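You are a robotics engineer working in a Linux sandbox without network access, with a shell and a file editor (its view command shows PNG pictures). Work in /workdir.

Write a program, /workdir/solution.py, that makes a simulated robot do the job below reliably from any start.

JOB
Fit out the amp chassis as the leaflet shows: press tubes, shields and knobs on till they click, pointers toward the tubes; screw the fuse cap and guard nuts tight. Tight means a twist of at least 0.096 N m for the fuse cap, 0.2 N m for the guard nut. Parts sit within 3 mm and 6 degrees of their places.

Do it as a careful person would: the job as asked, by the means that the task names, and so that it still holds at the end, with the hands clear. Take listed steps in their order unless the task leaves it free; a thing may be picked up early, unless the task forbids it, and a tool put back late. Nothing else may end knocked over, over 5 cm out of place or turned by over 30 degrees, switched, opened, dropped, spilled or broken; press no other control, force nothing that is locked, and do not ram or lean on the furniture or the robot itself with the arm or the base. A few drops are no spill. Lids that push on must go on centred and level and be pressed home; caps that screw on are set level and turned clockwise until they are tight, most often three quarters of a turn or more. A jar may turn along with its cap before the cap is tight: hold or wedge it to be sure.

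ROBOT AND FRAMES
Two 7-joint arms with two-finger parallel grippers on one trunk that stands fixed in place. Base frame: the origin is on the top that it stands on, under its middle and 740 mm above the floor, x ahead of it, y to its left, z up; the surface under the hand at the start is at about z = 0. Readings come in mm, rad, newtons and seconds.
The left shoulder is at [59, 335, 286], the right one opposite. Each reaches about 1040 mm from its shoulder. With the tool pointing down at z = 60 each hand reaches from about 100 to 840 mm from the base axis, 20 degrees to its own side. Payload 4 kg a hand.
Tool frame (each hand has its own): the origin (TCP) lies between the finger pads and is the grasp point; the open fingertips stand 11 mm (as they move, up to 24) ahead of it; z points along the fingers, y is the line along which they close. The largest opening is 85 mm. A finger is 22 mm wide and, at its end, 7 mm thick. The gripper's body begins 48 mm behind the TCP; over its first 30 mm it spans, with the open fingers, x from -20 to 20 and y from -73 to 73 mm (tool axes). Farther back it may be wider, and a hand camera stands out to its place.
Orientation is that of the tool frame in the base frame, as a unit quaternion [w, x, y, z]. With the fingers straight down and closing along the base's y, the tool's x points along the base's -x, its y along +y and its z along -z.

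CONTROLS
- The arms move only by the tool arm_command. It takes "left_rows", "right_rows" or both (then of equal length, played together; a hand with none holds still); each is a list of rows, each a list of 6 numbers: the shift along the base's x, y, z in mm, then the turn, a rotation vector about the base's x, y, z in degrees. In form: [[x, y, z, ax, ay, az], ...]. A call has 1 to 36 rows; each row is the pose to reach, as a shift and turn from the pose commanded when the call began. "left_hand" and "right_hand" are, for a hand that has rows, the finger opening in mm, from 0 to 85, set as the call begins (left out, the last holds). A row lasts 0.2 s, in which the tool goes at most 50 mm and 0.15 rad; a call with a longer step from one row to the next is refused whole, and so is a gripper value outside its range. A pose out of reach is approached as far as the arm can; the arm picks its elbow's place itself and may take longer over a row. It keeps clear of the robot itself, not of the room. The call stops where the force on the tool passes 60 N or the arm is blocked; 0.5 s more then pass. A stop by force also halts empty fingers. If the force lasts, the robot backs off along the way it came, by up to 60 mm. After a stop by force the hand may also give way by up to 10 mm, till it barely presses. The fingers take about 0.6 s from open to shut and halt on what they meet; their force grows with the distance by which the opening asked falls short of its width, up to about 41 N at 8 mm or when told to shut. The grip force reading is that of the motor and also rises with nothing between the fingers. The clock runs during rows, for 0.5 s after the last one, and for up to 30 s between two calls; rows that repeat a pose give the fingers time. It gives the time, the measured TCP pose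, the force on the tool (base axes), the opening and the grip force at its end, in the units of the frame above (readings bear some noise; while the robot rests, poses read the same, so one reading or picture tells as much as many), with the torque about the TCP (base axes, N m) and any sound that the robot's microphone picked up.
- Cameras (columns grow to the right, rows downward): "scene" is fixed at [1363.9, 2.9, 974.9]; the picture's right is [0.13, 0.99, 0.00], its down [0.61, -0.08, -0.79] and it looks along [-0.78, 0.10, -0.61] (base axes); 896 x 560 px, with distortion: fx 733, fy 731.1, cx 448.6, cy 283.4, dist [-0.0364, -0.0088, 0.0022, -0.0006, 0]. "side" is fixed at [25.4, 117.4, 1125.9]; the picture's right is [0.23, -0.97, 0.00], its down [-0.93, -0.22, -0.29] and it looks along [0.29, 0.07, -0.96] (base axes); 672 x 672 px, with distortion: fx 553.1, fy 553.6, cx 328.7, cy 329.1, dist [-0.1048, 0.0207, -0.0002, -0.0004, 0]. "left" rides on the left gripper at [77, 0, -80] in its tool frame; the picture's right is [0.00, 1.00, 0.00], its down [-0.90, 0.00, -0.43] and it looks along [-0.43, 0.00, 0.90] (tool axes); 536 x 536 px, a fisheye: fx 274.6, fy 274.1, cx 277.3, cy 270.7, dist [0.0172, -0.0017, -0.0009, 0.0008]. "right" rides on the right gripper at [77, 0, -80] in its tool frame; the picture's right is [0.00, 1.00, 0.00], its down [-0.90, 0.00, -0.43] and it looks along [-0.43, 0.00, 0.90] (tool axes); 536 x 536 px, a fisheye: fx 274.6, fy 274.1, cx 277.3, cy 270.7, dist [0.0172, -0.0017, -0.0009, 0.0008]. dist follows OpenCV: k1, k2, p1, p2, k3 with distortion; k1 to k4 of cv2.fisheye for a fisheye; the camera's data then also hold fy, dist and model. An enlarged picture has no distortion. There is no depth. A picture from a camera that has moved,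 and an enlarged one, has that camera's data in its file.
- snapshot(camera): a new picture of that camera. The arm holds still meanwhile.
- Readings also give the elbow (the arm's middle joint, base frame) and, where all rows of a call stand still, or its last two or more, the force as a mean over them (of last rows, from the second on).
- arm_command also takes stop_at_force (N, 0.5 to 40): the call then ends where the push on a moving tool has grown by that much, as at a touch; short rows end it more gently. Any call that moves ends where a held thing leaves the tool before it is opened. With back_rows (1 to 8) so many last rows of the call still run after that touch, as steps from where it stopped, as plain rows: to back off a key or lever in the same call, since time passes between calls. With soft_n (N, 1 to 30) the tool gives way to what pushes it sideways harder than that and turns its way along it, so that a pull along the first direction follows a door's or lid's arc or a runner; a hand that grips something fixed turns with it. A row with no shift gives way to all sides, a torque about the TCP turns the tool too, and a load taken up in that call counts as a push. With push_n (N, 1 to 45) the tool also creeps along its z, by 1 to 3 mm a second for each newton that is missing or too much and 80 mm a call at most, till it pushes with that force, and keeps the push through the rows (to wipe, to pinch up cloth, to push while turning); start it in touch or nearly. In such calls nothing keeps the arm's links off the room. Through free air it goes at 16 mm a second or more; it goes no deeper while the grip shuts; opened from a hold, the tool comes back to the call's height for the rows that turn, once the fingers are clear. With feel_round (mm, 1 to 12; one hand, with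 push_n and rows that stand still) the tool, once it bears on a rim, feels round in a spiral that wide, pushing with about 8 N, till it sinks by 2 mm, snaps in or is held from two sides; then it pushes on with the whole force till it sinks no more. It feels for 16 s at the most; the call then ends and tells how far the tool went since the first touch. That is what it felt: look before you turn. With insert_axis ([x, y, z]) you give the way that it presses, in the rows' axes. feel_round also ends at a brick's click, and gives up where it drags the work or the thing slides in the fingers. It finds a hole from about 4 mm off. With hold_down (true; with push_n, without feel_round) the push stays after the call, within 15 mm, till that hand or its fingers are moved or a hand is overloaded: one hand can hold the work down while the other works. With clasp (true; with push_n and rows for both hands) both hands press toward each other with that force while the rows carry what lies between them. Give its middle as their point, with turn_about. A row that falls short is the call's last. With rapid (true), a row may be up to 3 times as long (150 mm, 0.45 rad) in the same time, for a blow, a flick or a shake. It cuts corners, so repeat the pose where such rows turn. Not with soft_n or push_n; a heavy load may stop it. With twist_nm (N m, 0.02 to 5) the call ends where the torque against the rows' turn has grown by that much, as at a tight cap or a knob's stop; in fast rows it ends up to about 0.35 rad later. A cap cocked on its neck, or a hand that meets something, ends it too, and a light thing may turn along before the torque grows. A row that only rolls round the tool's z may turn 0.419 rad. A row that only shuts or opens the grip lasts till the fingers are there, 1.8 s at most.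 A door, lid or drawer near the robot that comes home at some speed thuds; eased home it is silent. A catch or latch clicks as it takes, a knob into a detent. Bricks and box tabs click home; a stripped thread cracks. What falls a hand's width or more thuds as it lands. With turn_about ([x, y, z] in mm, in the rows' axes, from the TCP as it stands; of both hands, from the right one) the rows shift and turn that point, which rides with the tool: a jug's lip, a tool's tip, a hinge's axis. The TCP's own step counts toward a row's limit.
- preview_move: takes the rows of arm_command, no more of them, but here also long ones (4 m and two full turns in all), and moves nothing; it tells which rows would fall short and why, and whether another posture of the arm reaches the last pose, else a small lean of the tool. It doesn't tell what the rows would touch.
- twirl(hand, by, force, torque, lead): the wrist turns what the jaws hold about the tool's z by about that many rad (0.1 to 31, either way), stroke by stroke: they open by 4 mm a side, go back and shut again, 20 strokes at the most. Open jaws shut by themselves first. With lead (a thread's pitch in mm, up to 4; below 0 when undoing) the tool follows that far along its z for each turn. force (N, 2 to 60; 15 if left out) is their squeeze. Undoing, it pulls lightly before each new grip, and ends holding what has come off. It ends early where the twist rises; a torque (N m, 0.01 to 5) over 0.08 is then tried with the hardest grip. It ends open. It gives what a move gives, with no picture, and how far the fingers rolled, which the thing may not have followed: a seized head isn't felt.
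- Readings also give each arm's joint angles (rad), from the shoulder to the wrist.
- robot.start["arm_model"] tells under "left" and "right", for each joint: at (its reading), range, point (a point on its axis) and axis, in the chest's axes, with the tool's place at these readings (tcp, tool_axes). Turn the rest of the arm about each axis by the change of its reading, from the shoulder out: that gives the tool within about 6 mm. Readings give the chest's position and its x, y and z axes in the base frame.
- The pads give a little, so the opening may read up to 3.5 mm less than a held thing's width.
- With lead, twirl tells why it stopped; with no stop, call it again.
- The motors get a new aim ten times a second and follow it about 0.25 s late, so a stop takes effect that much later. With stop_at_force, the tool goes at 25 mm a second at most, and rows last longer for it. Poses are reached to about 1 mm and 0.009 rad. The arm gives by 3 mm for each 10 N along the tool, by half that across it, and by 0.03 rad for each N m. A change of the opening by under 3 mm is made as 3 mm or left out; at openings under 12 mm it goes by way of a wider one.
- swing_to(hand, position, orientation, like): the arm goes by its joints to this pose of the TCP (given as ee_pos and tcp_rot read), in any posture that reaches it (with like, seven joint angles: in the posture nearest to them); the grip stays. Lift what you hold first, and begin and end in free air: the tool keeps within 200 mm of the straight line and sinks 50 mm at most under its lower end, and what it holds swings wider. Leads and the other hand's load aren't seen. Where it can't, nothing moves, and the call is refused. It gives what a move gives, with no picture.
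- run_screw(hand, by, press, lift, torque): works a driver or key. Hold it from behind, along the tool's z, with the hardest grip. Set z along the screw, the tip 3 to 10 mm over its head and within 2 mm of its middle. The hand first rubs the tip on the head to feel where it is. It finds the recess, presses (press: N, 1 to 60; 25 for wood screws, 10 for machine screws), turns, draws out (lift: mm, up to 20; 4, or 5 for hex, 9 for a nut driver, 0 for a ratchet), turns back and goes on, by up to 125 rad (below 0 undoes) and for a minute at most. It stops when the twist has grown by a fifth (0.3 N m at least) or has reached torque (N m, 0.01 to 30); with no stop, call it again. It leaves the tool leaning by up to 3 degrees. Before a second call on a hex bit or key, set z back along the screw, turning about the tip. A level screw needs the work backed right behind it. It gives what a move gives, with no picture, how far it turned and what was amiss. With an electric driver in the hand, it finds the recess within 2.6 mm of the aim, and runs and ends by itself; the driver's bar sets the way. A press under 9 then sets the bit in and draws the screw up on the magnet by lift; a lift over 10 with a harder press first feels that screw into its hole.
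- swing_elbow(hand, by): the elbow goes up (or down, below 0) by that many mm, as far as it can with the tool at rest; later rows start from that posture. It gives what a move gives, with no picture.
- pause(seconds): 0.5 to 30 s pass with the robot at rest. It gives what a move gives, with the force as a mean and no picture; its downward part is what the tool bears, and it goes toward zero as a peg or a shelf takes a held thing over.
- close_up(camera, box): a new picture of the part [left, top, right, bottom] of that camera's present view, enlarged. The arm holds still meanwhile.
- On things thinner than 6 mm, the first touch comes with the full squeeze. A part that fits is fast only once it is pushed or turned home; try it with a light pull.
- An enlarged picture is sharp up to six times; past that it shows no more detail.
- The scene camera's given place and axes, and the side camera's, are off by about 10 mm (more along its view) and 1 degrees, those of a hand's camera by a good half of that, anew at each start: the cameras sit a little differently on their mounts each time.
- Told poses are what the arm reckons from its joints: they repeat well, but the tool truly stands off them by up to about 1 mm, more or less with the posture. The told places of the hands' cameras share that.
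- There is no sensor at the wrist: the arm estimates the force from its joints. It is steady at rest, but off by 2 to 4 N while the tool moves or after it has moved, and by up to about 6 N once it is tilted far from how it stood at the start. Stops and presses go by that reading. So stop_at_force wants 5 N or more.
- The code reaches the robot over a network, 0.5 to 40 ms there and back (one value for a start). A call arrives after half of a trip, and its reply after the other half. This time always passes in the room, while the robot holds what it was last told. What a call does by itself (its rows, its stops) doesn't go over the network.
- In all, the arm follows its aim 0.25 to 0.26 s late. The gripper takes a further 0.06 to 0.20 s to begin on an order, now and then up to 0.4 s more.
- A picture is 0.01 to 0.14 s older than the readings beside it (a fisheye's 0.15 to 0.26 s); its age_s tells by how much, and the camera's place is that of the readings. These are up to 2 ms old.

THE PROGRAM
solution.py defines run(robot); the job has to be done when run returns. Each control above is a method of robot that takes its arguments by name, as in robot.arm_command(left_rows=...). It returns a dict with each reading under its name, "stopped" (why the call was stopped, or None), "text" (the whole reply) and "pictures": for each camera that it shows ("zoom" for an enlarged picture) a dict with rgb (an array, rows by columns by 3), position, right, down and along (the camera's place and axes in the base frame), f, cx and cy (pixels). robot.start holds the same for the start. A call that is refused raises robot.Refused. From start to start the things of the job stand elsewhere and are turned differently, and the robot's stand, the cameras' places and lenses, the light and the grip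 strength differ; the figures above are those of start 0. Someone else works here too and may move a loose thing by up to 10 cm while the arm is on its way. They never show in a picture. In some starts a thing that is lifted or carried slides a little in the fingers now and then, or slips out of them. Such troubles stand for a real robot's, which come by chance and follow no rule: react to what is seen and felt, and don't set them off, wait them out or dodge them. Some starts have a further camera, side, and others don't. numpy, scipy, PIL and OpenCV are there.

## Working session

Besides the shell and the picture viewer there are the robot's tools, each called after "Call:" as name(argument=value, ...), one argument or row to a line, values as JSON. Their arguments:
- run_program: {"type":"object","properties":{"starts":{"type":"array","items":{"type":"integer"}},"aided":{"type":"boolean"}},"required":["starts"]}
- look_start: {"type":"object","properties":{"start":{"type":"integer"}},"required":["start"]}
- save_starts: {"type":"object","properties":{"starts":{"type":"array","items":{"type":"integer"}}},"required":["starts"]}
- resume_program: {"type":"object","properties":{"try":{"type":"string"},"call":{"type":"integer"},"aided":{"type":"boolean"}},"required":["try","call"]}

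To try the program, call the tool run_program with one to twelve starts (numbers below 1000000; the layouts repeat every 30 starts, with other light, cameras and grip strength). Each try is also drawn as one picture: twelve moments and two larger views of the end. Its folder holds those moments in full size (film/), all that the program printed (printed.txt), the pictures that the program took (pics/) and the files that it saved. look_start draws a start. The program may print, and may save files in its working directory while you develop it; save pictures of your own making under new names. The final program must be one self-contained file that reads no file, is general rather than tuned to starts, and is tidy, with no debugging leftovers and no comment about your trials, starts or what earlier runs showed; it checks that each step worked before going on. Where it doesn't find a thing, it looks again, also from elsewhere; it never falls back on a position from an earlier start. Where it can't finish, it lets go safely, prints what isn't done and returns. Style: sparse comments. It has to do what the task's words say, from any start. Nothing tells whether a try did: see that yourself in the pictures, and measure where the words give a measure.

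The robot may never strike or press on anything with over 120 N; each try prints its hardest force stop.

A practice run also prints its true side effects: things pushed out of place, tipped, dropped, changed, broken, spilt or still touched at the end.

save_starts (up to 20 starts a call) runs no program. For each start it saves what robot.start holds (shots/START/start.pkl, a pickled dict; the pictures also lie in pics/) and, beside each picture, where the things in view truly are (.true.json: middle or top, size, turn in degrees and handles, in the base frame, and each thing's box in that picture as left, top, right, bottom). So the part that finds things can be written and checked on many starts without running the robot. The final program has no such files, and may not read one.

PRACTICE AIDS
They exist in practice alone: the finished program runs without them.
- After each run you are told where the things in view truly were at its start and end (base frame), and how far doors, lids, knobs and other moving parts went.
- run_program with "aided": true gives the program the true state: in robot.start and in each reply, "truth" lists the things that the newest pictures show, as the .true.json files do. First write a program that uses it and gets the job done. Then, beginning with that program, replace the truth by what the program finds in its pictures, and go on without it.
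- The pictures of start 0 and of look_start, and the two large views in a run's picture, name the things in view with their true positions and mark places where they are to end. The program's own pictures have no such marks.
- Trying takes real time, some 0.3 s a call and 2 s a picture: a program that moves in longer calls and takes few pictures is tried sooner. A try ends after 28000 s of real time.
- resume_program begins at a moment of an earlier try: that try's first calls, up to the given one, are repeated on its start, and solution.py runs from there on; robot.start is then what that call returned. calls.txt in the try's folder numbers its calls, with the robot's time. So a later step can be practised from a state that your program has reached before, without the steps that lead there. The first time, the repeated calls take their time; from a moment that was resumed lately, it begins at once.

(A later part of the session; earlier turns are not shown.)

```bash
cd /workdir && cat dev/nn.py dev/train.py dev/pack.py dev/s.py dev/d.py dev/val.py dev/e11.py
```

```text
import os; os.environ['OPENBLAS_NUM_THREADS']='1'
import numpy as np,glob,ctypes,cv2
_L=ctypes.CDLL(glob.glob(os.path.dirname(np.__file__)+'/../numpy.libs/*openblas*')[0]); _f=_L.scipy_cblas_sgemm64_; _I=ctypes.c_int64; _P=ctypes.c_void_p
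_f.argtypes=[ctypes.c_int]*3+[_I,_I,_I,ctypes.c_float,_P,_I,_P,_I,ctypes.c_float,_P,_I]
try: _c=ctypes.CDLL('libc.so.6'); _c.mallopt(-1,1<<29); _c.mallopt(-3,1<<28)
except Exception: pass
def padded(x):
    N,H,W,C=x.shape; b=np.zeros((N*(H+2)*(W+2)+2*W+16,C),'f4'); b[:N*(H+2)*(W+2)].reshape(N,H+2,W+2,C)[:,1:-1,1:-1]=x; return b
def conv_p(b,shape,w):
    N,H,W,C=shape; K=w.shape[1]; W2=W+2; M=N*(H+2)*W2; y=np.empty((M+3,K),'f4'); xp,wp,yp=b.ctypes.data,w.ctypes.data,y.ctypes.data; ch=9000
    for s in range(0,M,ch):
        m=(min(ch,M-s)+2)//3
        for k in range(3):
            for j in range(3): _f(101,111,111,m,K,3*C,1,xp+(s+k*W2+j)*C*4,3*C,wp+k*3*C*K*4,K,1 if k else 0,yp+(s+j)*K*4,3*K)
    return y[:M].reshape(N,H+2,W2,K)[:,:H,:W]
def conv_dw(b,shape,gb,K):
    N,H,W,C=shape; W2=W+2; M=N*(H+2)*W2; dw=np.zeros((9*C,K),'f4'); xp,gp,dp=b.ctypes.data,gb.ctypes.data+(W2+1)*K*4,dw.ctypes.data; ch=max(3*int(990000/(3*C*K)),900) if C*K<1100 else 3000
    for s in range(0,M,ch):
        m=(min(ch,M-s)+2)//3
        for k in range(3):
            for j in range(3): _f(101,112,111,3*C,K,m,1,xp+(s+k*W2+j)*C*4,3*C,gp+(s+j)*K*4,3*K,1,dp+k*3*C*K*4,K)
    return dw
def fold(x): N,H,W,C=x.shape; return np.ascontiguousarray(x.reshape(N,H//2,2,W//2,2*C).transpose(0,1,3,2,4)).reshape(N,H//2,W//2,4*C)
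def unfold(x): N,H,W,C=x.shape; return np.ascontiguousarray(x.reshape(N,H,W,2,C//2).transpose(0,1,3,2,4)).reshape(N,2*H,2*W,C//4)
_U={}
def U(n):
    if n not in _U: _U[n]=cv2.resize(np.eye(n,dtype='f4'),(n,2*n),interpolation=cv2.INTER_LINEAR)
    return _U[n]
def up(x,back=False):
    N,H,W,C=x.shape; A,B=(U(H//2).T,U(W//2).T) if back else (U(H),U(W))
    x=(A@x.reshape(N,H,W*C)).reshape(-1,W,C); return (B@x).reshape(N,len(A),len(B),C)
# plan: d = fold + layer, r = residual 3x3, u = 1x1 + upsample + add skip, c = plain layer, o = output
PLAN=[('d',3,24),('r',3,24),('d',1,40),('r',3,40),('d',1,64),('r',3,64),('d',1,80),('r',3,80),('r',3,80),('r',3,80),('u',1,64),('r',3,64),('r',3,64),('u',1,40),('r',3,40),('r',3,40),('c',1,72),('o',1,18)]
def cycle(n): k=np.arange(n); return np.where((k<8)|(n<20),k,k//4*4+(k+1)%4)
def ties(op,k,c,n):
    p=cycle(c)
    if op=='d': p=np.rot90(np.arange(4*c).reshape(2,2,c))[...,p].ravel()
    idx=best=np.arange(k*k*len(p)*n).reshape(k,k,len(p),n); b=bb=np.arange(n)
    for _ in range(3): idx=np.rot90(idx)[:,:,p][...,cycle(n)]; best=np.minimum(best,idx); b=b[cycle(n)]; bb=np.minimum(bb,b)
    return [np.unique(x.ravel(),return_inverse=True)[1] for x in(best,bb)]
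TIES=[t for (op,k,n),c in zip(PLAN,[3]+[p[2] for p in PLAN]) for t in ties(op,k,c,n)]; CNT=[np.bincount(t) for t in TIES]
def base(i,g): return (np.bincount(TIES[i],g.ravel())/CNT[i]).astype('f4')
def sym(i,g): return base(i,g)[TIES[i]].reshape(g.shape)
def init(seed=0):
    rng=np.random.default_rng(seed); c=3; P=[]
    for op,k,n in PLAN:
        fan=c*k*k*(4 if op=='d' else 1); w=rng.normal(size=len(CNT[len(P)]))[TIES[len(P)]].reshape(fan,n)
        P+=[(w*np.sqrt(2/fan)*{'r':.35,'u':.7,'o':.1}.get(op,1)).astype('f4'),np.full(n,-4. if op=='o' else 0,'f4')]; c=n
    return P
def forward(P,x,tape=None):
    skips=[]
    for i,(op,k,n) in enumerate(PLAN):
        w,b=P[2*i],P[2*i+1]
        if op=='d': skips.append(x); x=fold(x)
        if k==3: inp=padded(x); y=conv_p(inp,x.shape,w); y=y+x if op=='r' else np.ascontiguousarray(y)
        else: inp=x; y=(x.reshape(-1,x.shape[-1])@w).reshape(*x.shape[:3],n)
        y2=y.reshape(-1,y.shape[2]*n); y2+=np.tile(b,y.shape[2])
        if op=='u': y=up(y); y+=skips.pop()
        if op not in 'ou': np.maximum(y,0,out=y)
        if tape is not None: tape.append((inp,x.shape,y))
        x=y
    return x
def backward(P,tape,g):
    G=[None]*len(P); skips=[]
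    for i in range(len(PLAN)-1,-1,-1):
        op,k,n=PLAN[i]; inp,shape,y=tape.pop(); w=P[2*i]
        if op not in 'ou': g*=y>0
        if op=='u': skips.append(g); g=up(g,True)
        g2=g.reshape(-1,n); G[2*i+1]=np.ones(len(g2),'f4')@g2
        if k==3:
            gb=padded(g); G[2*i]=conv_dw(inp,shape,gb,n)
            if i==0: break
            dx=conv_p(gb,g.shape,np.ascontiguousarray(w.reshape(9,-1,n)[::-1].transpose(0,2,1)).reshape(9*n,-1)); g=dx+g if op=='r' else np.ascontiguousarray(dx)
        else: G[2*i]=inp.reshape(-1,shape[-1]).T@g2; g=(g2@w.T).reshape(shape)
        if op=='d':
            g=unfold(g)
            if skips: g+=skips.pop()
    return G
if __name__=='__main__':
    import time
    P=init(); print(sum(p.size for p in P),sum(len(c) for c in CNT)); x=np.random.randn(1,64,64,3).astype('f4'); print(abs(np.rot90(forward(P,x),1,(1,2))-forward(P,np.rot90(x,1,(1,2)).copy())).max()); x=np.random.randn(2,32,48,3).astype('f4'); t=[]; y=forward(P,x,t); r=np.random.randn(*y.shape).astype('f4'); G=backward(P,t,r.copy())
    for i in range(0,len(P),3):
        d=G[i]/np.linalg.norm(G[i])*1e-2; f=lambda s:float(np.sum(forward([p+s*d if j==i else p for j,p in enumerate(P)],x).astype('f8')*r)); print(round((f(1)-f(-1))/2/np.sum(d*G[i]),3),end=' ')
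    x=np.random.randn(4,176,176,3).astype('f4')
    for k in range(3): t0=time.time(); t=[]; y=forward(P,x,t); t1=time.time(); backward(P,t,y.copy()); print(t1-t0,time.time()-t1)
# usage: train.py out steps lr init|- procs quant data...
import sys; sys.path.insert(0,'/workdir/dev')
from nn import *
import pickle,time,multiprocessing as mp
cv2.setNumThreads(1)
WD=float(os.environ.get('WD',.03)); S=160; G=S//4; NC=18; TAU=2.
CW=np.array([2,2,2,2.5,2,2.5,2.5,3,3,1.2,1.2,.6,2,.8,1,.5,.6,2],'f4'); KN=[8,1,17]
cx=np.arange(G)*4+1.5; CELL=np.stack([*np.meshgrid(cx,cx),np.ones((G,G))],0).reshape(3,-1).astype('f4')
NOISE=np.random.default_rng(0).normal(size=(S+200,S+200,3)).astype('f4')
def sdf(h,A):
    p=h@A[:,:2].T+A[:,2]
    if (p.max(0)<-16).any() or (p.min(0)>S+16).any(): return None
    e=np.roll(p,-1,0)-p; n=e[:,::-1]*(1,-1)/(np.hypot(*e.T)[:,None]+1e-9); d=(n*p).sum(1); s=np.sign((d-n@p.mean(0)).sum())
    return ((s*np.column_stack([n,-d])).astype('f4')@CELL).max(0)
def crop(it,img,rng,aug=True):
    sp=it['spots']; u,v,mm,_=sp[rng.choice(len(sp),p=sp[:,3]/sp[:,3].sum())]
    if rng.random()<.17: u,v=rng.uniform(40,496,2); mm=sp[-1,2]
    s=.85*np.exp(np.clip(rng.normal()*.17,-.4,.4)); z=np.clip(mm/s,.2,1.75)
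    a=rng.uniform(0,2*np.pi); R=z*np.array([[np.cos(a),-np.sin(a)],[np.sin(a),np.cos(a)]])*[1,rng.choice([1,1,-1])]
    A=np.column_stack([R,S/2+rng.uniform(-38,38,2)-R@(u,v)])
    if z<.7:
        k=min(z*1.25,1); n=int(round(536*k)); k=n/536; img=cv2.resize(img,(n,n),interpolation=cv2.INTER_AREA); B=np.column_stack([R/k,A[:,2]+R@np.full(2,.5/k-.5)])
    else: B=A
    x=cv2.warpAffine(img,B,(S,S),flags=cv2.INTER_LINEAR,borderMode=cv2.BORDER_REPLICATE).astype('f4')/255
    if aug:
        if rng.random()<.3: x=cv2.GaussianBlur(x,(0,0),rng.uniform(.4,1.1))
        elif rng.random()<.15: x=x+(x-cv2.GaussianBlur(x,(0,0),1.))*rng.uniform(.3,1)
        sat=np.exp(rng.normal()*.14); M=(np.eye(3)*sat+(1-sat)/3+rng.normal(size=(3,3))*.015)*np.exp(rng.normal()*.28+rng.normal(size=(3,1))*.07)
        x=cv2.transform(x,M.astype('f4'))
        if rng.random()<.3: x*=cv2.resize(np.exp(rng.normal(size=(4,4))*.25).astype('f4'),(S,S),interpolation=cv2.INTER_CUBIC)[...,None]
        if rng.random()<.5: i,j=rng.integers(200,size=2); x+=NOISE[i:i+S,j:j+S]*np.float32(rng.uniform(0,.02))
        if rng.random()<.12:
            q=cv2.boxPoints(((*rng.uniform(20,S-20,2),),(rng.uniform(10,32),rng.uniform(40,200)),rng.uniform(0,180))); cv2.fillConvexPoly(x,q.astype('i4'),(rng.uniform(.02,.14)*vec3).tolist())
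    x=cv2.pow(np.clip(x,0,1),.5*np.exp(rng.normal()*.1*aug))*np.float32(4)-np.float32(2)
    sd=np.full((NC,G*G),99,'f4'); ok=np.ones((NC,G*G),'f4')
    for c,h in it['polys']:
        d=sdf(h,A)
        if d is not None: np.minimum(sd[c],d,out=sd[c])
    uv=cv2.invertAffineTransform(A)@CELL; ins=((uv>-1)&(uv<536)).all(0); free=uv[1]<it['hand'][np.clip(uv[0],0,535).astype(int)]; hold=np.zeros(G*G,bool)
    for c,h in it['ign']:
        d=sdf(h,A)
        if d is None: continue
        if c==-1: hold|=d<0
        elif c==-2: ok[KN]*=(d>0)|(sd[:9].min(0)<8)
        else: ok[c]*=d>5
    ok*=ins; ok*=free|(sd>10)|(hold&(np.arange(NC)[:,None]<(11 if it.get('held') else 0))|hold&(np.arange(NC)[:,None]==17))
    w=ok*(.2+np.exp(-(np.minimum(abs(sd),30)/7)**2))*CW[:,None]
    if not ins.all(): x*=cv2.resize(cv2.dilate(ins.reshape(G,G).astype('u1'),None),(S,S),interpolation=cv2.INTER_NEAREST)[...,None]
    return x,(1/(1+np.exp(np.clip(sd/TAU,-20,20)))).T.reshape(G,G,NC),w.T.reshape(G,G,NC)
vec3=np.array([1,.9,.8])
_W={}
def pick(D,rng):
    if id(D) not in _W: _W[id(D)]=np.cumsum([it['spots'][:,3].sum()**.8 for it in D])
    w=_W[id(D)]; return np.searchsorted(w,rng.random()*w[-1])
def batch(D,rng,n,aug=True):
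    out=[]
    for _ in range(n//2):
        Dk=D[rng.integers(len(D))]; it=Dk[pick(Dk,rng)]; img=cv2.imdecode(it['jpg'],1); out+=[crop(it,img,rng,aug) for _ in range(2)]
    return [np.ascontiguousarray(np.array(a,'f4')) for a in zip(*out)]
def ns(g):
    t=g.shape[0]>g.shape[1]; X=(g.T if t else g)/(np.linalg.norm(g)+1e-12)
    for _ in range(5): A=X@X.T; X=3.4445*X+(-4.775*A+2.0315*A@A)@X
    return X.T if t else X
def quant(w,q):
    step=np.float32(w.std()/q*(.25 if w.size<3000 else 1)); return np.clip(np.round(w/step),-127,127),step
def loss(y,t,w):
    p=1/(1+np.exp(-np.clip(y,-25,25))); e=np.float32(1e-6); return p,(w*(t*np.log((t+e)/(p+e))+(1-t)*np.log((1-t+e)/(1-p+e)))).sum((0,1,2))/len(y)
def rot(g,Q): return (Q[0].T@(Q[1].T@(g@Q[2])).reshape(len(g),-1)).reshape(g.shape)
def worker(k,P,D,steps,lr,out,q):
    rng=np.random.default_rng(int(time.time())+k*7919); m=[0*p for p in P]; v=[0*p for p in P]; acc=0; na=0; t0=time.time(); gm=None; ST={}; B1=.95
    for it in range(steps):
        Q=[p if not q or p.ndim==1 else np.multiply(*quant(p,q)) for p in P]; gs=None
        for _ in range(2):
            x,t,w=batch(D,rng,4); tape=[]; y=forward(Q,x,tape)
            if it%10==0: p,l=loss(y,t,w); acc=acc+l; na+=1
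            else: p=1/(1+np.exp(-np.clip(y,-25,25)))
            g=backward(Q,tape,(p-t)*w); gs=g if gs is None else [a+b for a,b in zip(gs,g)]
        gn=np.sqrt(sum(float((g*g).sum()) for g in gs)); gm=gn if gm is None else .98*gm+.02*min(gn,2*gm); c=np.float32(min(1,1.3*gm/gn)/gm)
        f=np.float32(lr*min(1,(it+1)/100,(1-it/steps)/.6+.005))
        b2=np.float32(.995)
        for i,p in enumerate(P):
            g=sym(i,gs[i])*c
            if p.ndim==1:
                m[i]=B1*m[i]+(1-B1)*g; v[i]=b2*v[i]+(1-b2)*g*g; p-=2*f*m[i]/(np.sqrt(v[i]/(1-b2**(it+1)))+1e-9); continue
            n=p.shape[1]; cols=np.array([j for j in range(n) if j<8 or n<20 or j%4==0]); g=np.ascontiguousarray(g[:,cols]).reshape(PLAN[i//2][1]**2,-1,len(cols)); o=ST.setdefault(i,dict(C=[0,0,0],m=0*g,v=0*g))
            if 'Q' in o:
                r=rot(g,o['Q']); o['m']=np.float32(B1)*o['m']+np.float32(1-B1)*r; o['v']=b2*o['v']+(1-b2)*r*r
                u=rot(o['m']/(np.sqrt(o['v']/(1-b2**it))+np.float32(1e-5*np.sqrt(o['v'].max())+1e-12)),[q.T for q in o['Q']]).reshape(-1,len(cols))
                if 't' not in o: o['t']=TIES[i].reshape(p.shape)[:,cols].ravel(); o['n']=np.bincount(o['t'])
                u=(np.bincount(o['t'],u.ravel())/o['n']).astype('f4')[TIES[i]].reshape(p.shape)
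                p-=f*(u*np.float32(3 if i==len(P)-2 else min(1,(250/len(p))**.5))+np.float32(WD)*p)
            for a in range(3): M=np.moveaxis(g,a,0).reshape(g.shape[a],-1); o['C'][a]=b2*o['C'][a]+M@M.T
            if 'Q' not in o or (it<60 and it%5==0) or (it+i)%30==0:
                Q2=[np.ascontiguousarray(np.linalg.eigh(M.astype('f8'))[1],'f4') for M in o['C']]
                if 'Q' in o: T=[a.T@b for a,b in zip(o['Q'],Q2)]; o['m']=rot(o['m'],T); o['v']=rot(o['v'],[t*t for t in T])
                o['Q']=Q2
        if k==0 and (it%500==499 or it==steps-1):
            print(it,round(time.time()-t0),round(acc.sum()/na,1),(acc/na).round(1).tolist().__repr__() if 0 else ' '.join(f'{a:.1f}' for a in acc/na),flush=True); acc=0; na=0; pickle.dump([p.copy() for p in P],open(out,'wb'))
if __name__=='__main__':
    out,steps,lr,ini,procs,q=sys.argv[1:7]; cache={f:pickle.load(open(f,'rb')) for f in set(sys.argv[7:])}; D=[cache[f] for f in sys.argv[7:]]
    P0=init() if ini=='-' else pickle.load(open(ini,'rb')); P=[]
    for p in P0: a=np.frombuffer(mp.RawArray('f',p.size),'f4').reshape(p.shape); a[:]=p; P.append(a)
    ps=[mp.get_context('fork').Process(target=worker,args=(k,P,D,int(steps),float(lr),out,float(q))) for k in range(int(procs))]
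    [p.start() for p in ps]; [p.join() for p in ps]; pickle.dump([p.copy() for p in P],open(out,'wb'))
# packs pictures + outlines for training
exec(open('/workdir/dev/mos.py').read().split("if __name__=='__main__':\n    n=")[0])
BALL=np.vstack([ring(np.cos(a),12,np.sin(a)) for a in np.radians([-60,-30,0,30,60])]+[UP,-UP]); LI={l:i for i,l in enumerate(LAYERS)}
PARTCH=[LI[l] for l in('power','rectifier','preamp','shield','nut','cap','fuse','knob','foot','core')]
WEIGHT={'power tube':1.2,'rectifier':2,'preamp tube':1.3,'shield':1,'guard nut':1.5,'fuse cap':2.5,'fuse':2,'knob':1.5,'guard':1}
def hull(v,W):
    W=W[(W-v.pose[:3,3])@v.pose[:3,2]>20]
    if len(W)<3: return None
    h=cv2.convexHull(v.project(W).astype('f4'))
    if h[:,0].max(0).min()<-20 or h[:,0].min(0).max()>556: return None
    h=cv2.approxPolyDP(h,.12,True)[:,0]
    return h if len(h)>2 else None
def item(v,things,knobs_known=True):
    hm=hand_mask(v); eye=v.pose[:3,3]; polys=[]; ign=[]; spots=[]
    block=[Thing(t['kind'],t['pose']) for t in things if t['kind'] in('chassis','leaflet') and t['pose'] is not None]+[Thing('trunk',np.eye(4))]+[Thing('c',frame((59,y,0)),[post(0,330,46)]) for y in(-335,335)]
    def seen(P,held=False):
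        uv=v.project(P); ok=v.inside(uv,0)&((P-eye)@v.pose[:3,2]>20)
        if not held: ok&=pixels(hm,uv)>0
        R=P[:,None]+unit(eye-P)[:,None]*np.minimum(np.linspace(8,330,50)[:,None],norm(eye-P)[:,None,None])
        for b in block: ok&=b.distance(R,1).min(1)>0
        return ok
    def spot(P,w):
        z=(P-eye)@v.pose[:3,2]; spots.append((*v.project(P),z/v.f,w))
    for t in things:
        k=t['kind']
        if 'span' in t and not t['span'][0]<=v.i<t['span'][1]: continue
        if t['pose'] is None:
            h=hull(v,t['c']+BALL*(t.get('r') or np.hypot(LEN[k]/2,RAD[k])+6))
            if h is not None: ign.append((PARTCH+([LI['guard'],LI['flange']] if k=='guard' else []),h))
            continue
        part=k in LEN and k!='guard'; vis=1; held=t.get('held',False)
        if part:
            mid=apply(t['pose'],(0,0,LEN[k]/2)); vis=seen(apply(t['pose'],lathe(*[(z,RAD[k]*.6) for z in np.linspace(.1,.9,4)*LEN[k]])[::6]),held).mean()*t.get('vis',1)
            if vis>.3: spot(mid,WEIGHT[k]*t.get('w',1))
            h=hull(v,mid+BALL*5)
            if h is not None and t.get('vis',1): (polys if vis>.12 else ign).append((LI['core'],h))
            if held:
                h=hull(v,apply(t['pose'],lathe((-8,RAD[k]+10),(LEN[k]+8,RAD[k]+10))))
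                if h is not None: ign.append((-1,h))
        if not t.get('vis',1): continue
        for l,P in PIECES[k]:
            W=apply(t['pose'],P); h=hull(v,W)
            if h is None: continue
            (polys if vis>.12 else ign).append((LI[l],h))
            if held and k=='guard': ign.append((-1,h))
            if not part:
                for p in W[np.random.choice(len(W),2)]:
                    if seen((p+UP*12)[None],held)[0]: spot(p,{'socket':.1,'guard':.7,'flange':.5,'block':.3}.get(l,.15)*t.get('w',1))
    if not knobs_known:
        CH=things[0]['pose']; c=CH[:3,3]; h=hull(v,plate(-260,300,-560,-200,15)+c)
        if h is not None: ign.append((-2,h))
    for _ in range(3): spots.append((*np.random.uniform((30,30),(500,400)),(eye[2]-20)/v.f,.25))
    rgb=v.rgb
    return dict(jpg=cv2.imencode('.jpg',rgb,[cv2.IMWRITE_JPEG_QUALITY,96,cv2.IMWRITE_JPEG_SAMPLING_FACTOR,cv2.IMWRITE_JPEG_SAMPLING_FACTOR_444])[1],hand=hm.sum(0).astype('i2'),polys=polys,ign=ign,spots=np.array(spots),path=v.path)
if __name__=='__main__':
    SC=pickle.load(open('/workdir/dev/scenes.pkl','rb')); out=[]
    VP=pickle.load(open('/workdir/dev/vposes.pkl','rb')) if os.path.exists('/workdir/dev/vposes.pkl') else {}
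    for d in RUNS:
        for v in views(d):
            if d in VP: v.pose=VP[d][v.i]
            out.append(item(v,SC[d],len({tuple(t['c']) for t in SC[d] if t['kind']=='knob'})>=3))
    pickle.dump(out,open('/workdir/data_a.pkl','wb')); print(len(out))
# dev: runtime sight on stored pictures
exec(open('/workdir/dev/mos.py').read().split("if __name__=='__main__':\n    n=")[0])
OldView=View; exec(open('/workdir/dev/p5_sight.py').read()); NetView=View; View=OldView
def use(net):
    global weights
    P=pickle.load(open(net,'rb')); W=[(P[2*i].reshape(k*k,-1,n),P[2*i+1]) for i,(_,k,n) in enumerate(NETWORK)]; weights=lambda:W
def netview(v,depth=None):
    if depth is None: a=v.pose[:3,:3]@vec(0,np.sin(AIM),np.cos(AIM)); depth=(v.pose[2,3]-(60 if v.s['tag']=='chassis' else 20))/max(-a[2],.5)
    n=NetView(v.rgb,v.f,v.c+.5,v.tool,inv(v.tool)@v.pose,depth,v.s['w']); n.v=v; n.i=v.i; return n
def draw(v,things,gamma=.7):
    im=(255*(v.rgb[...,::-1]/255)**gamma).astype('u1').copy()
    for t in things:
        for l,P in PIECES[t.kind]:
            W=apply(t.pose,P); W=W[(W-v.pose[:3,3])@v.pose[:3,2]>20]
            if len(W)>2: cv2.polylines(im,[(cv2.convexHull(v.project(W).astype('f4')).clip(-3000,3000)*16).astype('i4')],True,(0,255,255) if l=='foot' else (0,255,0) if t.kind in PARTS else (255,200,0),1,cv2.LINE_AA,4)
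    return im
import os; os.environ.setdefault('OPENBLAS_NUM_THREADS','1')
for _p in ('p1_core','old_p2_cam','p3_world'): exec(open(f'/workdir/dev/{_p}.py').read())
from scipy.optimize import least_squares
import pickle,sys,glob,time
sys.path.insert(0,'/workdir/dev')
from mont import mont
np.set_printoptions(precision=2,suppress=True,linewidth=170)
RUNS=sorted([d for d in glob.glob('/workdir/runs/01[123]_*') if not d.endswith(('start94','start101'))],key=lambda d:int(d.split('start')[1])%30)
def mkview(d,i,s,mount=MOUNT,load=True):
    v=View.__new__(View); v.tool=s['tool']; v.pose=v.tool@mount; v.f=s['f']; v.c=s['c']; v.s=s; v.i=i; v.path=f'{d}/im/{i}.png'
    v.rgb=cv2.imread(v.path)[...,::-1].copy() if load else np.zeros((536,1,3),'u1')
    return v
def views(d,cal=True,load=True):
    S=pickle.load(open(d+'/shots.pkl','rb')); C=pickle.load(open(d+'/cal.pkl','rb')) if cal else None
    V=[mkview(d,i,s,C[s['hand']]['mount'] if cal else MOUNT,load) for i,s in enumerate(S)]
    if cal:
        for v in V: v.pose=C[v.s['hand']].get('world',np.eye(4))@v.pose
    return V
def nudge(T,x): return frame(T[:3,3]+x[:3],turn(np.asarray(x[3:6])/300)@T[:3,:3])
def ortho(v,T,xr,yr,s,grid=0,gamma=1.0,lab=2):
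    a=np.arange(xr[0],xr[1],1/s); b=np.arange(yr[0],yr[1],1/s)
    P=T[:3,3]+a[None,:,None]*T[:3,0]+b[:,None,None]*T[:3,1]
    uv=v.project(P); im=pixels(v.rgb,uv)*v.inside(uv,0)[...,None]
    im=(255*(im/255.)**gamma).astype(np.uint8)[...,::-1].copy()
    return gridded(im,xr,yr,s,grid,lab)
def gridded(im,xr,yr,s,grid,lab=2):
    if grid:
        ov=im.copy(); h,w=im.shape[:2]
        for g in range(int(np.ceil(xr[0]/grid))*grid,int(xr[1]),grid):
            x=int(round((g-xr[0])*s)); cv2.line(ov,(x,0),(x,h),(255,255,0) if g%(5*grid)==0 else (0,255,0),1)
            if g%(lab*grid)==0: cv2.putText(im,str(g),(x+1,h-3),0,.38,(255,255,255),1)
        for g in range(int(np.ceil(yr[0]/grid))*grid,int(yr[1]),grid):
            y=int(round((g-yr[0])*s)); cv2.line(ov,(0,y),(w,y),(255,255,0) if g%(5*grid)==0 else (0,255,0),1)
            if g%(lab*grid)==0: cv2.putText(im,str(g),(1,y-2),0,.38,(255,255,255),1)
        im=cv2.addWeighted(im,.8,ov,.2,0)
    return im
import sys; sys.path.insert(0,'/workdir/dev')
from train import *
D=[pickle.load(open(os.environ.get('DATA','/workdir/data_a.pkl'),'rb'))]; rng=np.random.default_rng(5); nets=[pickle.load(open(f,'rb')) for f in sys.argv[1:]]; acc=[0]*len(nets); act=[0]*len(nets)
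for _ in range(60):
    x,t,w=batch(D,rng,8,False)
    for i,P in enumerate(nets): tp=[]; acc[i]=acc[i]+loss(forward(P,x,tp),t,w)[1]/60; act[i]=act[i]+np.array([[((y>0).mean((0,1,2))<.005).mean(),y.std()] for _,_,y in tp])/60
for f,a,b,P in zip(sys.argv[1:],acc,act,nets):
    print(f,round(a.sum(),1),' '.join(f'{v:.1f}' for v in a))
    if os.environ.get('V'): print(' dead',*b[:,0].round(2),'\n std',*b[:,1].round(1),'\n w',*[round(float(p.std()),2) for p in P[::2]])
import pickle,os,time
class Cell:
    def __init__(s,robot):
        s.robot=robot; s.now=dict(robot.start); s.things=[]; s.arms=[Arm(s,h) for h in HANDS]; s.f=open('log.txt','w')
    def log(s,*a): print(*a,file=s.f,flush=True)
    def call(s,name,**kw):
        h=kw.get('hand'); q0=s.now.get(f'{h}_joint angles')
        try: r=getattr(s.robot,name)(**kw)
        except s.robot.Refused as e: s.log('REFUSED',name,np.round(q0,2),np.round(kw.get('like',0),2),[a.q.round(2) for a in s.arms]); raise
        if name=='swing_to' and np.abs(np.array(r[h+'_joint angles'])-kw['like']).max()>.5: s.log('OFF',h,np.round(q0,2),np.round(kw['like'],2),r[h+'_joint angles'],r['stopped'])
        pass; s.now.update({k:v for k,v in r.items() if k!='pictures'}); s.last=r; return r
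def run(robot):
    c=Cell(robot); rng=np.random.default_rng(int(abs(robot.start['pictures']['left']['rgb'].sum()))); known=[]; shots=[]
    def note(T):
        for t in T:
            if not any(k['name']==t['name'] and norm(vec(*k['centre'])-t['centre'])<12 for k in known):
                known.append(t)
                if t['name']!='amp chassis' and t['name']!='tube guard':
                    c.things.append(Thing('x',frame((*t['centre'][:2],0)),[post(0,t['foot_top_z'][1],20 if t['tilt']<10 else max(t['size'])/2)]))
    note(robot.start['truth'])
    ch=[t for t in known if t['name']=='amp chassis'][0]; cx,cy=ch['centre'][:2]; CH=flat_frame(cx,cy,ch['yaw']+90)
    g=[t for t in known if t['name']=='tube guard']
    c.things+=[Thing('chassis',CH),Thing('table',frame((0,0,25))),Thing('trunk',np.eye(4)),
               Thing('leaflet',frame((cx+115,cy,0),turn((0,1,0),25)),[box(0,200,-270,290,-100,330)]),Thing('bin',frame((cx,cy,0)),[box(-200,350,-750,-350,0,135)])]
    os.makedirs('im',exist_ok=True)
    def shoot(arm,tag,half):
        t0=time.time(); v=arm.picture(half); n=len(shots); cv2.imwrite(f'im/{n}.png',v.rgb[...,::-1])
        shots.append(dict(tag=tag,hand=arm.name,tool=v.tool,f=v.f,c=v.c,q=arm.q,w=arm.width,truth=c.last['truth'],t=c.now['t'],told=arm.told)); note(c.last['truth'])
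        if 0:
            r=c.call('snapshot',camera=arm.name); shots[-1]['snap']=dict({k:v for k,v in r['pictures'][arm.name].items() if k!='rgb'},truth=r['truth']); note(r['truth'])
        pickle.dump(shots,open('shots.pkl','wb'))
    def view(arm,tag,P,d,half,yaws=None,lean=(-12,28),roll=15,jit=25):
        things=arm.obstacles(); best=[]
        for k in range(60):
            yaw=rng.uniform(-180,180) if yaws is None or k>30 else yaws+rng.uniform(-15,15)
            T=arm.eye_pose(P+np.r_[rng.uniform(-jit,jit,2),0],d+k*2.5,yaw,rng.uniform(*lean),rng.uniform(-roll,roll))
            B,r=arm.balls(85)
            if clearance(apply(T,B)[None],r,things)[0]<22: continue
            q,cost=arm.posture([T],things)
            if q is not None: best.append((cost,q))
            if len(best)>=3: break
        if not best: return c.log('no view',tag,P)
        try: arm.travel(min(best,key=lambda b:b[0])[1])
        except Trouble as e: return c.log('trouble',tag,e)
        arm.grip(rng.choice([85,85,60,45,32]) if rng.random()<.3 else None,1); shoot(arm,tag,half-15)
    def park(arm):
        q,_=arm.posture([frame((300,560*arm.side,380),turn(UP,90*arm.side)@DOWN)],arm.obstacles())
        try: arm.travel(q)
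        except Trouble as e: c.log('park',e,arm.q); arm.line(shifted(arm.pose,vec(-50,0,120))); arm.travel(q)
    for arm in c.arms: shoot(arm,'start',200)
    for arm,other in (c.arms,c.arms[::-1]):
        park(other); s=arm.side; c.log(arm.name,c.now['t'])
        for (X,Y),yaw,lean in (((0,90),90,0),((-40,0),135,22),((20,90),180,0),((-60,-90),-135,-12),((0,60),-90,20),((-30,0),-45,0),((20,100),0,10),((-20,50),45,-12)):
            view(arm,'chassis',apply(CH,(X,Y,60)),rng.uniform(230,290),150,yaw*s,(lean-4,lean+4),15,15)
        for (x,y),yaw in (((0,0),0),((150,150),0),((150,330),30),((0,480),60),((-160,470),120),((-170,250),150),((0,330),90)):
            view(arm,'survey',vec(max(cx+x,120),cy+s*y,10),rng.uniform(380,440),200,yaw*s,(0,22),10,20)
        done=[]
        while True:
            todo=[t for t in known if t['name']!='amp chassis' and (t['centre'][1]-cy)*s>0 and not any(t is d for d in done)]
            if not todo: break
            t=min(todo,key=lambda t:norm(vec(*t['centre'])-arm.pose[:3,3])); done.append(t)
            y0=wrap(yaw_of(arm.pose)-180); sg=-np.sign(wrap(y0-0))
            for k in range(3): view(arm,t['name'],vec(*t['centre']),rng.uniform(170,270),int(rng.choice([130,150,170])),y0+sg*k*75)
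    c.log('end',c.now['t'],len(shots))
```

View /workdir/start0/pics/000_scene.png

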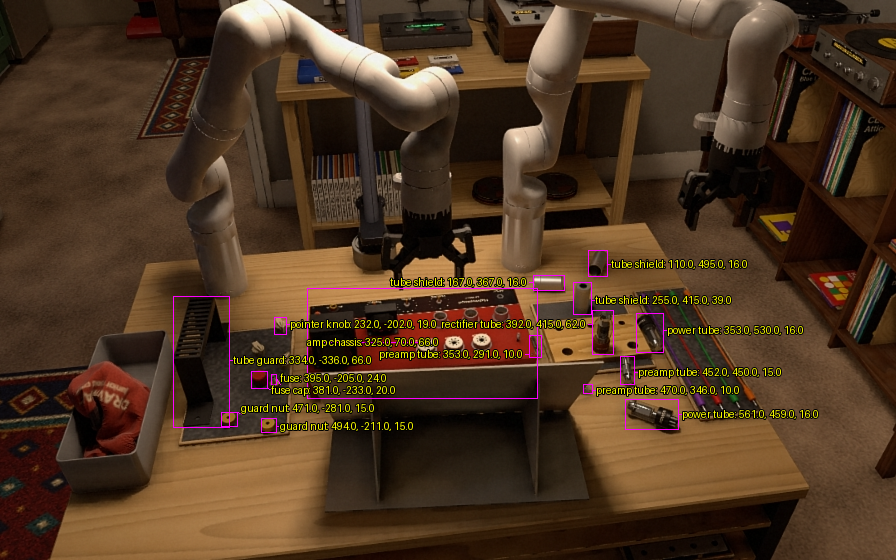

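```bash
cd /workdir && cat dev/mos.py dev/lab0.py dev/scenes0.py dev/cal.py dev/fake.py; ls runs | head -60; ls runs/013*|head -30; python3 -c "
import json;print(json.dumps(json.load(open('shots/0/pics/000_scene.true.json')))[:2500])" 2>/dev/null || ls shots/0 shots/0/pics
```

```text
exec(open('/workdir/dev/lab0.py').read().split("if __name__")[0])
def hand_mask(v):
    B=hand_balls(round(min(v.s['w'],85))); P=apply(v.tool,B[:,:3]); z=(P-v.pose[:3,3])@v.pose[:3,2]; k=(z>25)&(B[:,0]<40); m=np.ones((536,536),'u1')
    for (x,y),r in zip(v.project(P[k]),(B[k,3]+5)*v.f/z[k]+6):
        if abs(x)<2000 and abs(y)<2000: cv2.circle(m,(int(x),int(y)),int(r),0,-1)
    return np.minimum.accumulate(m,0)
def mosaic(V,T,xr,yr,s=1,maxang=40):
    a=np.arange(xr[0],xr[1],1/s); b=np.arange(yr[0],yr[1],1/s); P=T[:3,3]+a[None,:,None]*T[:3,0]+b[:,None,None]*T[:3,1]
    acc=np.zeros(P.shape,'f4'); W=np.zeros(P.shape[:2],'f4')+1e-12
    for v in V:
        uv=v.project(P); r=P-v.pose[:3,3]; w=v.inside(uv,2)*(r@v.pose[:3,2]>30)*pixels(hand_mask(v),uv)*np.exp(-(angle(r,-T[:3,2])/14)**2*.5)*(v.f/norm(r))**3
        acc+=pixels(v.rgb,uv)*w[...,None]; W+=w
    return (255*(acc/W[...,None]/255)**.7).astype('u1')[...,::-1].copy()
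if __name__=='__main__':
    n=int(sys.argv[1]); d=RUNS[n]; V=views(d); CH=pickle.load(open(d+'/cal.pkl','rb'))['CH']; print(CH[:2,3],yaw_of(CH))
    T=frame((0,0,8),np.array([[0,1,0],[1,0,0],[0,0,1.]])); yr=(0,740); xr=(CH[1,3]-700,CH[1,3]+700)
    cv2.imwrite('/workdir/view/a.png',gridded(mosaic(V,T,xr,yr,1.3),xr,yr,1.3,20,5))
# first labels: truth centres + azimuth by template alignment
exec(open('/workdir/dev/d.py').read())
NAME={'power tube':'power tube','rectifier tube':'rectifier','preamp tube':'preamp tube','tube shield':'shield','guard nut':'guard nut','fuse cap':'fuse cap','fuse':'fuse','pointer knob':'knob','tube guard':'guard'}
LEN={'power tube':94,'rectifier':103,'preamp tube':59,'shield':62.5,'guard nut':13,'fuse cap':23,'fuse':32,'knob':21,'guard':115}
RAD={'power tube':16.5,'rectifier':19,'preamp tube':10.5,'shield':16,'guard nut':12.5,'fuse cap':12,'fuse':3,'knob':12,'guard':115}
def direction(az,t): az,t=np.radians([az,t]); return vec(np.sin(t)*np.cos(az),np.sin(t)*np.sin(az),np.cos(t))
def in_hand_area(v,uv):
    B=hand_balls(round(min(v.s['w'],85))); P=apply(v.tool,B[:,:3]); z=(P-v.pose[:3,3])@v.pose[:3,2]; k=z>25
    return (norm(v.project(P[k])-uv)<(B[k,3]+6)*v.f/z[k]+10).any()
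def good(V,p,n=4,maxd=330):
    c=p['c']; out=[]
    for v in V[p['span'][0]:p['span'][1]]:
        r=c-v.pose[:3,3]; uv=v.project(c)
        if r@v.pose[:3,2]>50 and v.inside(uv,60) and not in_hand_area(v,uv) and not in_hand_area(v,uv+(0,30)): out.append((norm(r)/v.f*(1+(angle(r,-UP)/35)**2),v))
    return [v for _,v in sorted(out,key=lambda o:o[0])[:n]]
def patch(v,c,a,L,R,s=1):
    r=c-v.pose[:3,3]; y=unit(np.cross(r,a)); return ortho(v,frame(c,np.column_stack([a,y,np.cross(a,y)])),(-L,L+.01),(-R,R+.01),s)
if __name__=='__main__':
  DB={}
  for d in RUNS:
    V=views(d,load=False); P=[]
    for v in V:
        for t in v.s['truth']:
            if t['name'] not in NAME: continue
            m=[p for p in P if p['kind']==NAME[t['name']] and norm(p['c']-t['centre'])<3]
            if m: m[0]['seen'].append(v.i)
            else: P.append(dict(kind=NAME[t['name']],c=vec(*t['centre']),tilt=t['tilt'],yaw=t['yaw'],seen=[v.i]))
    for p in P:
        p['span']=(p['seen'][0],p['seen'][-1]+1) if p['kind']=='shield' and d.endswith('t91') else (0,len(V)); del p['seen']
        p['az']=p['yaw']+90
    if len(P)!=15: print(d,[(p['kind'],p['c'],p['span']) for p in P])
    DB[d]=P
  for kind in ('power tube','rectifier','preamp tube','shield'):
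    items=[]; L,R=LEN[kind]/2+2,RAD[kind]+1; azs=np.arange(0,360,2)
    for d in RUNS:
        V=views(d,load=False)
        for p in DB[d]:
            if p['kind']==kind and 55<p['tilt']<125:
                G=good(V,p,4); F=[]
                for v in G: v.rgb=cv2.GaussianBlur(cv2.imread(v.path)[...,::-1],(0,0),.6)
                for az in azs:
                    fs=[]
                    for v in G:
                        g=np.log(patch(v,p['c'],direction(az,p['tilt']),L,R,1).astype('f4')+15); r=g[...,2]-g[...,1]; g=g.mean(2)
                        gx,gy=cv2.Sobel(g,-1,1,0)/8,cv2.Sobel(g,-1,0,1)/8; m=np.hypot(gx,gy)+.03
                        f=np.dstack([(gx*gx-gy*gy)/m/m,gx/m*.7,(r-r.mean())*3*(kind=='rectifier'),(g-g.mean())*.6*(kind=='power tube')]); fs.append(cv2.GaussianBlur(f,(0,0),.8))
                    f=np.mean(fs,0); F.append(f+f[::-1])
                p['k']=int(round(p['az']/2))%180; items.append((p,np.array(F,'f4')))
    flat=[i for i in items if abs(i[0]['tilt']-90)<4.5]
    D=np.array([(F[p['k']]-F[(p['k']+90)%180]).ravel() for p,F in flat]); u=np.linalg.svd(D,full_matrices=False)[0][:,0]
    M=np.mean([F[(p['k']+90*(s<0))%180] for (p,F),s in zip(flat,u)],0)
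    for it in range(4):
        for p,F in items:
            sc=F.reshape(180,-1)@M.ravel()/np.sum(M*M); p['k']=sc.argmax(); p['sc']=sc[p['k']]; p['sc2']=sc[(p['k']+90)%180]
        M=np.mean([F[p['k']] for p,F in items],0)
    dzs=[]
    for p,F in items:
        dz=(p['k']*2-p['az']+90)%180-90; dzs.append(round(dz))
        p['az']=p['k']*2-(dz if abs(dz)<3 and abs(p['tilt']-90)<2 else 0)
    print(kind,len(items),dzs)
  pickle.dump(DB,open('/workdir/dev/db0.pkl','wb'))
# scenes.pkl: per run a list of things: dict(kind, pose|None, c, span)
exec(open('/workdir/dev/lab0.py').read().split("if __name__")[0])
DB=pickle.load(open('/workdir/dev/db1.pkl','rb')); FX=pickle.load(open('/workdir/dev/fix.pkl','rb')); out={}
for d in RUNS:
    L=[dict(kind='chassis',pose=pickle.load(open(d+'/cal.pkl','rb'))['CH'])]
    for a,b in (('right tray','parts tray'),('left tray','tube tray'),('cable tray','cable tray'),('bin','bin'),('leaflet','leaflet')):
        L.append(dict(kind=b,pose=FX[d][a]@(LEAFLET if b=='leaflet' else np.eye(4))))
    for p in DB[d]:
        k=p['kind']; T=None
        if 'k' in p: T=axis_frame(p['c'],direction(p['az'],p['tilt']))
        elif p['tilt']<2.5: T=frame(p['c'],turn(UP,p['yaw']+90))
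        if T is not None: T=T@frame((-3*(k=='knob'),0,-LEN[k]/2))
        L.append(dict(kind=k,pose=T,c=p['c'],tilt=p['tilt'],yaw=p['yaw'],span=p['span']))
    out[d]=L
pickle.dump(out,open('/workdir/dev/scenes.pkl','wb')); print(LAYERS,[(t['kind'],t['tilt']) for L in out.values() for t in L if t['pose'] is None])
exec(open('/workdir/dev/d.py').read())
F=[];G=[]
def add(g,*f): F.append(f); G.append(g)
for g,y in enumerate((114,62,10)):
    add(g,59,y,2.2,19.65,1); add(g,59,y,12,4.4,-1)
    for k in range(8): a=np.radians(22.5+45*k); add(g,59+8.74*np.cos(a),y+8.74*np.sin(a),14,1.22,-1)
for g,y in enumerate((165,105,45),3): add(g,-15,y,1,17.6,1); add(g,-15,y,18,11.7,-1)
for g,y in enumerate((50,-15,-80),6):
    add(g,-77,y,16,2.3,1); add(g,-57.5,y,0,1.6,1)
    for k in(-4,-3,-2,-1,1,2,3,4,5,-5): a=np.radians(27*k); add(g,-77+19.5*np.cos(a),y+19.5*np.sin(a),0,1.0,1)
add(9,-71,-160,21,6.4,1); add(9,-71,-160,21,4.4,-1); add(9,-71,-193,1.5,6.9,1)
X=np.array([f[:4] for f in F],float); X[:,2]+=DECK; sg=np.array([f[4] for f in F]); G=np.array(G)
if os.path.exists('/workdir/dev/chassisX.npy'): X=np.load('/workdir/dev/chassisX.npy')
RG=ring(1,16)
def pts(CH,X=X): return apply(CH,X[:,None,:3]+X[:,None,3:]*RG)
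def normals(v,CH):
    P=pts(CH); uv=v.project(P); t=np.roll(uv,-1,1)-np.roll(uv,1,1); n=unit(np.stack([t[...,1],-t[...,0]],-1)); n*=np.sign(np.sum(n*(uv-uv.mean(1,keepdims=True)),-1))[...,None]; return uv,n
def prep(v):
    v.g=cv2.GaussianBlur(np.sqrt(v.rgb[...,1:].astype('f4').mean(2))*16,(0,0),.7)
def observe(v,CH,w):
    uv,n=normals(v,CH); s=np.arange(-w,w+.1,.25); pr=pixels(v.g,uv[...,None,:]+n[...,None,:]*s[:,None]); g=-(pr[...,4:]-pr[...,:-4])*sg[:,None,None]
    k=g.argmax(-1); ok=(g.max(-1)>7)&(k>0)&(k<g.shape[-1]-1)&v.inside(uv,6); ok&=(ok.mean(1)>.55)[:,None]
    return ok,uv+n*s[2:-2][k][...,None],n
def calib(V,CH0):
    mount=MOUNT; CH=CH0
    for v in V: prep(v)
    def setp(x):
        m=nudge(MOUNT,x[:6]); C=nudge(CH0,x[6:])
        for v in V: v.pose=v.tool@m
        return m,C
    x=np.zeros(12); prior=np.r_[[.02]*3,[.05]*3,.3,.3,.5,1,1,.1]
    for R in (30,7):
        obs=[]
        for v in V:
            uv,n=normals(v,CH); b=cv2.GaussianBlur(v.g,(0,0),1); gr=np.dstack([cv2.Sobel(b,-1,1,0),cv2.Sobel(b,-1,0,1)])/8; gr/=norm(gr)[...,None]+4
            sh=np.stack(np.meshgrid(*[np.arange(-R,R+1.)]*2),-1).reshape(-1,2)
            for g in range(6):
                c=uv[G==g].mean((0,1))
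                if not v.inside(c,30): continue
                sc=-(np.sum(pixels(gr,uv[G==g][:,::2]+sh[:,None,None])*n[G==g][:,::2],-1)*sg[G==g][:,None]).mean((1,2))
                if sc.max()>.25: obs.append((v,g,c+sh[sc.argmax()]))
        def res(x):
            m,C=setp(x); P=pts(C); return np.concatenate([v.project(P[G==g]).mean((0,1))-c for v,g,c in obs]+[x*prior*3])
        for fs in(8,2): x=least_squares(res,x,loss='cauchy',f_scale=fs).x
        mount,CH=setp(x)
    for w in (3,2.5,2):
        obs=[observe(v,CH,w) for v in V]
        def res(x):
            m,C=setp(x); P=pts(C); return np.concatenate([np.sum((v.project(P)-m)*n,-1)[ok] for v,(ok,m,n) in zip(V,obs)]+[x*prior*3])
        r=least_squares(res,x,loss='cauchy',f_scale=w/4,max_nfev=10); x=r.x; mount,CH=setp(x)
    return dict(mount=mount,chassis=CH,x=x,err=np.median(np.abs(r.fun)),n=len(r.fun))
if __name__=='__main__':
  for d in (sys.argv[1:] or RUNS):
    V=views(d,False); t=[t for t in V[0].s['truth'] if t['name']=='amp chassis'][0]; CH0=flat_frame(*t['centre'][:2],t['yaw']+90); out={}
    for h in HANDS:
        out[h]=c=calib([v for v in V if v.s['hand']==h and v.s['tag']=='chassis'],CH0)
        print(d[-8:],h[0],c['x'].round(1),round(c['err'],2),c['n'],flush=True)
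    pickle.dump(out,open(d+'/cal.pkl','wb'))
# kinematic stand-in robot for dry runs
import pickle,json,sys,time
class Fake:
    class Refused(Exception): pass
    def __init__(s,n):
        from truth import truth
        s.start=pickle.load(open(f'/workdir/shots/{n}/start.pkl','rb')); s.start['truth']=truth(n); s.now={k:v for k,v in s.start.items() if k!='pictures'}
        s.kin={h:Kinematics(s.start['arm_model'][h],vec(*s.start['chest position'])) for h in HANDS}; s.n=0
    def setq(s,h,q):
        P,_,R=s.kin[h].forward(q); *x,w=Rotation.from_matrix(R).as_quat()
        s.now.update({h+'_joint angles':q,h+'_ee_pos':P[7],h+'_tcp_rot':[w,*x]})
    def T(s,h):
        w,*x=s.now[h+'_tcp_rot']; return frame(s.now[h+'_ee_pos'],Rotation.from_quat([*x,w]).as_matrix())
    def reply(s,dt): s.now['t']+=dt; s.n+=1; return dict(s.now,stopped=None,text='')
    def swing_to(s,hand,position,orientation,like):
        d=np.abs(np.array(like)-s.now[hand+'_joint angles']).max(); s.setq(hand,np.array(like)); return s.reply(d/.35+.7)
    def arm_command(s,**k):
        for h in HANDS:
            if h+'_hand' in k: s.now[h+'_width']=k[h+'_hand']
            if h+'_rows' in k:
                T=s.T(h); q=np.array(s.now[h+'_joint angles']); n=len(k[h+'_rows'])
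                for r in k[h+'_rows']: q=s.kin[h].track(q,frame(T[:3,3]+r[:3],turn(np.radians(r[3:]))@T[:3,:3]))[0]
                s.setq(h,q)
        return s.reply(.5+.2*n)
    def close_up(s,camera,box):
        C=s.T(camera)@MOUNT
        return dict(s.reply(0),pictures={'zoom':dict(rgb=np.zeros((536,536,3),'u1'),position=C[:3,3],right=C[:3,0],down=C[:3,1],along=C[:3,2],f=440,cx=268,cy=268)})
003_start0
004_start0
005_start0
005_start30
005_start60
006_start0
007_start0
007_start25
008_start0
008_start30
008_start60
009_start0
009_start30
009_start60
010_start0
010_start30
010_start60
011_start100
011_start101
011_start90
011_start91
011_start92
011_start93
011_start94
011_start95
011_start96
011_start97
011_start98
011_start99
012_start102
012_start103
012_start104
012_start105
012_start106
012_start107
012_start108
012_start109
012_start110
012_start124
013_start111
013_start112
013_start113
013_start114
013_start115
013_start116
013_start117
013_start118
013_start119
013_start131
runs/013_start111:
cal.pkl
calls.txt
film.png
im
log.txt
pics
printed.txt
shots.pkl
solution.py

runs/013_start112:
cal.pkl
calls.txt
film.png
im
log.txt
pics
printed.txt
shots.pkl
solution.py

runs/013_start113:
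cal.pkl
calls.txt
film.png
im
log.txt
pics
printed.txt
{"time_s": 0.0, "things": [{"name": "amp chassis", "centre": [325.0, 70.0, 66.0], "size": [420.0, 210.0, 132.0], "yaw": -90.0, "tilt": 0, "foot_top_z": [0.0, 132.0], "box": [307, 288, 537, 398]}, {"name": "tube guard", "centre": [334.0, -336.0, 66.0], "size": [276.0, 46.0, 115.0], "yaw": 179.0, "tilt": 0, "foot_top_z": [8.0, 123.0], "box": [173, 296, 229, 427]}, {"name": "fuse", "centre": [395.0, -205.0, 24.0], "size": [6.0, 6.0, 32.0], "yaw": -90.0, "tilt": 0, "foot_top_z": [8.0, 40.0], "box": [271, 374, 276, 384]}, {"name": "rectifier tube", "centre": [392.0, 415.0, 62.0], "size": [38.0, 38.0, 103.0], "yaw": -90.0, "tilt": 0, "foot_top_z": [10.0, 113.0], "box": [592, 310, 613, 354]}, {"name": "power tube", "centre": [353.0, 530.0, 16.0], "size": [33.0, 33.0, 94.0], "yaw": 84.0, "tilt": 93, "foot_top_z": [-8.0, 40.0], "box": [636, 313, 663, 352]}, {"name": "power tube", "centre": [561.0, 459.0, 16.0], "size": [33.0, 33.0, 94.0], "yaw": -36.0, "tilt": 93, "foot_top_z": [-9.0, 41.0], "box": [625, 399, 678, 429]}, {"name": "guard nut", "centre": [494.0, -211.0, 15.0], "size": [25.0, 25.0, 13.0], "yaw": 113.0, "tilt": 0, "foot_top_z": [8.0, 21.0], "box": [261, 418, 276, 432]}, {"name": "guard nut", "centre": [471.0, -281.0, 15.0], "size": [25.0, 25.0, 13.0], "yaw": -170.0, "tilt": 0, "foot_top_z": [8.0, 21.0], "box": [221, 412, 237, 426]}, {"name": "preamp tube", "centre": [470.0, 346.0, 10.0], "size": [21.0, 21.0, 59.0], "yaw": -24.0, "tilt": 91, "foot_top_z": [-3.0, 23.0], "box": [583, 384, 592, 393]}, {"name": "preamp tube", "centre": [452.0, 450.0, 15.0], "size": [21.0, 21.0, 59.0], "yaw": -72.0, "tilt": 107, "foot_top_z": [-7.0, 38.0], "box": [620, 356, 634, 384]}, {"name": "preamp tube", "centre": [353.0, 291.0, 10.0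], "size": [21.0, 21.0, 59.0], "yaw": -88.0, "tilt": 89, "foot_top_z": [-5.0, 25.0], "box": [529, 335, 541, 357]}, {"name": "tube shield", "centre": [110.0, 495.0, 16.0], "size": [32.0, 32.0, 62.0], "yaw": 150.0, "tilt": 90, "foot_top_z": [0.0, 32.0], "box": [588, 250, 607, 276]}, {"name": "tube shield", "centre": [255.0, 415.0, 39.0], "size": [32.0, 32.0, 62.0], "yaw": -90.0, "tilt": 0, "foot_top_z": [8.0, 71.0], "box": [573, 282, 591, 314]}, {"name": "tube shield", "centre": [167.0, 367.0, 16.0], "size": [32.0, 32.0, 62.0], "yaw": 79.0, "tilt": 90, "foot_top_z": [0.0, 32.0], "box": [533, 275, 564, 290]}, {"name": "fuse cap", "centre": [381.0, -233.0, 20.0], "size": [24.0, 24.0, 23.0], "yaw": -90.0, "tilt": 0, "foot_top_z": [8.0, 31.0], "bo
```

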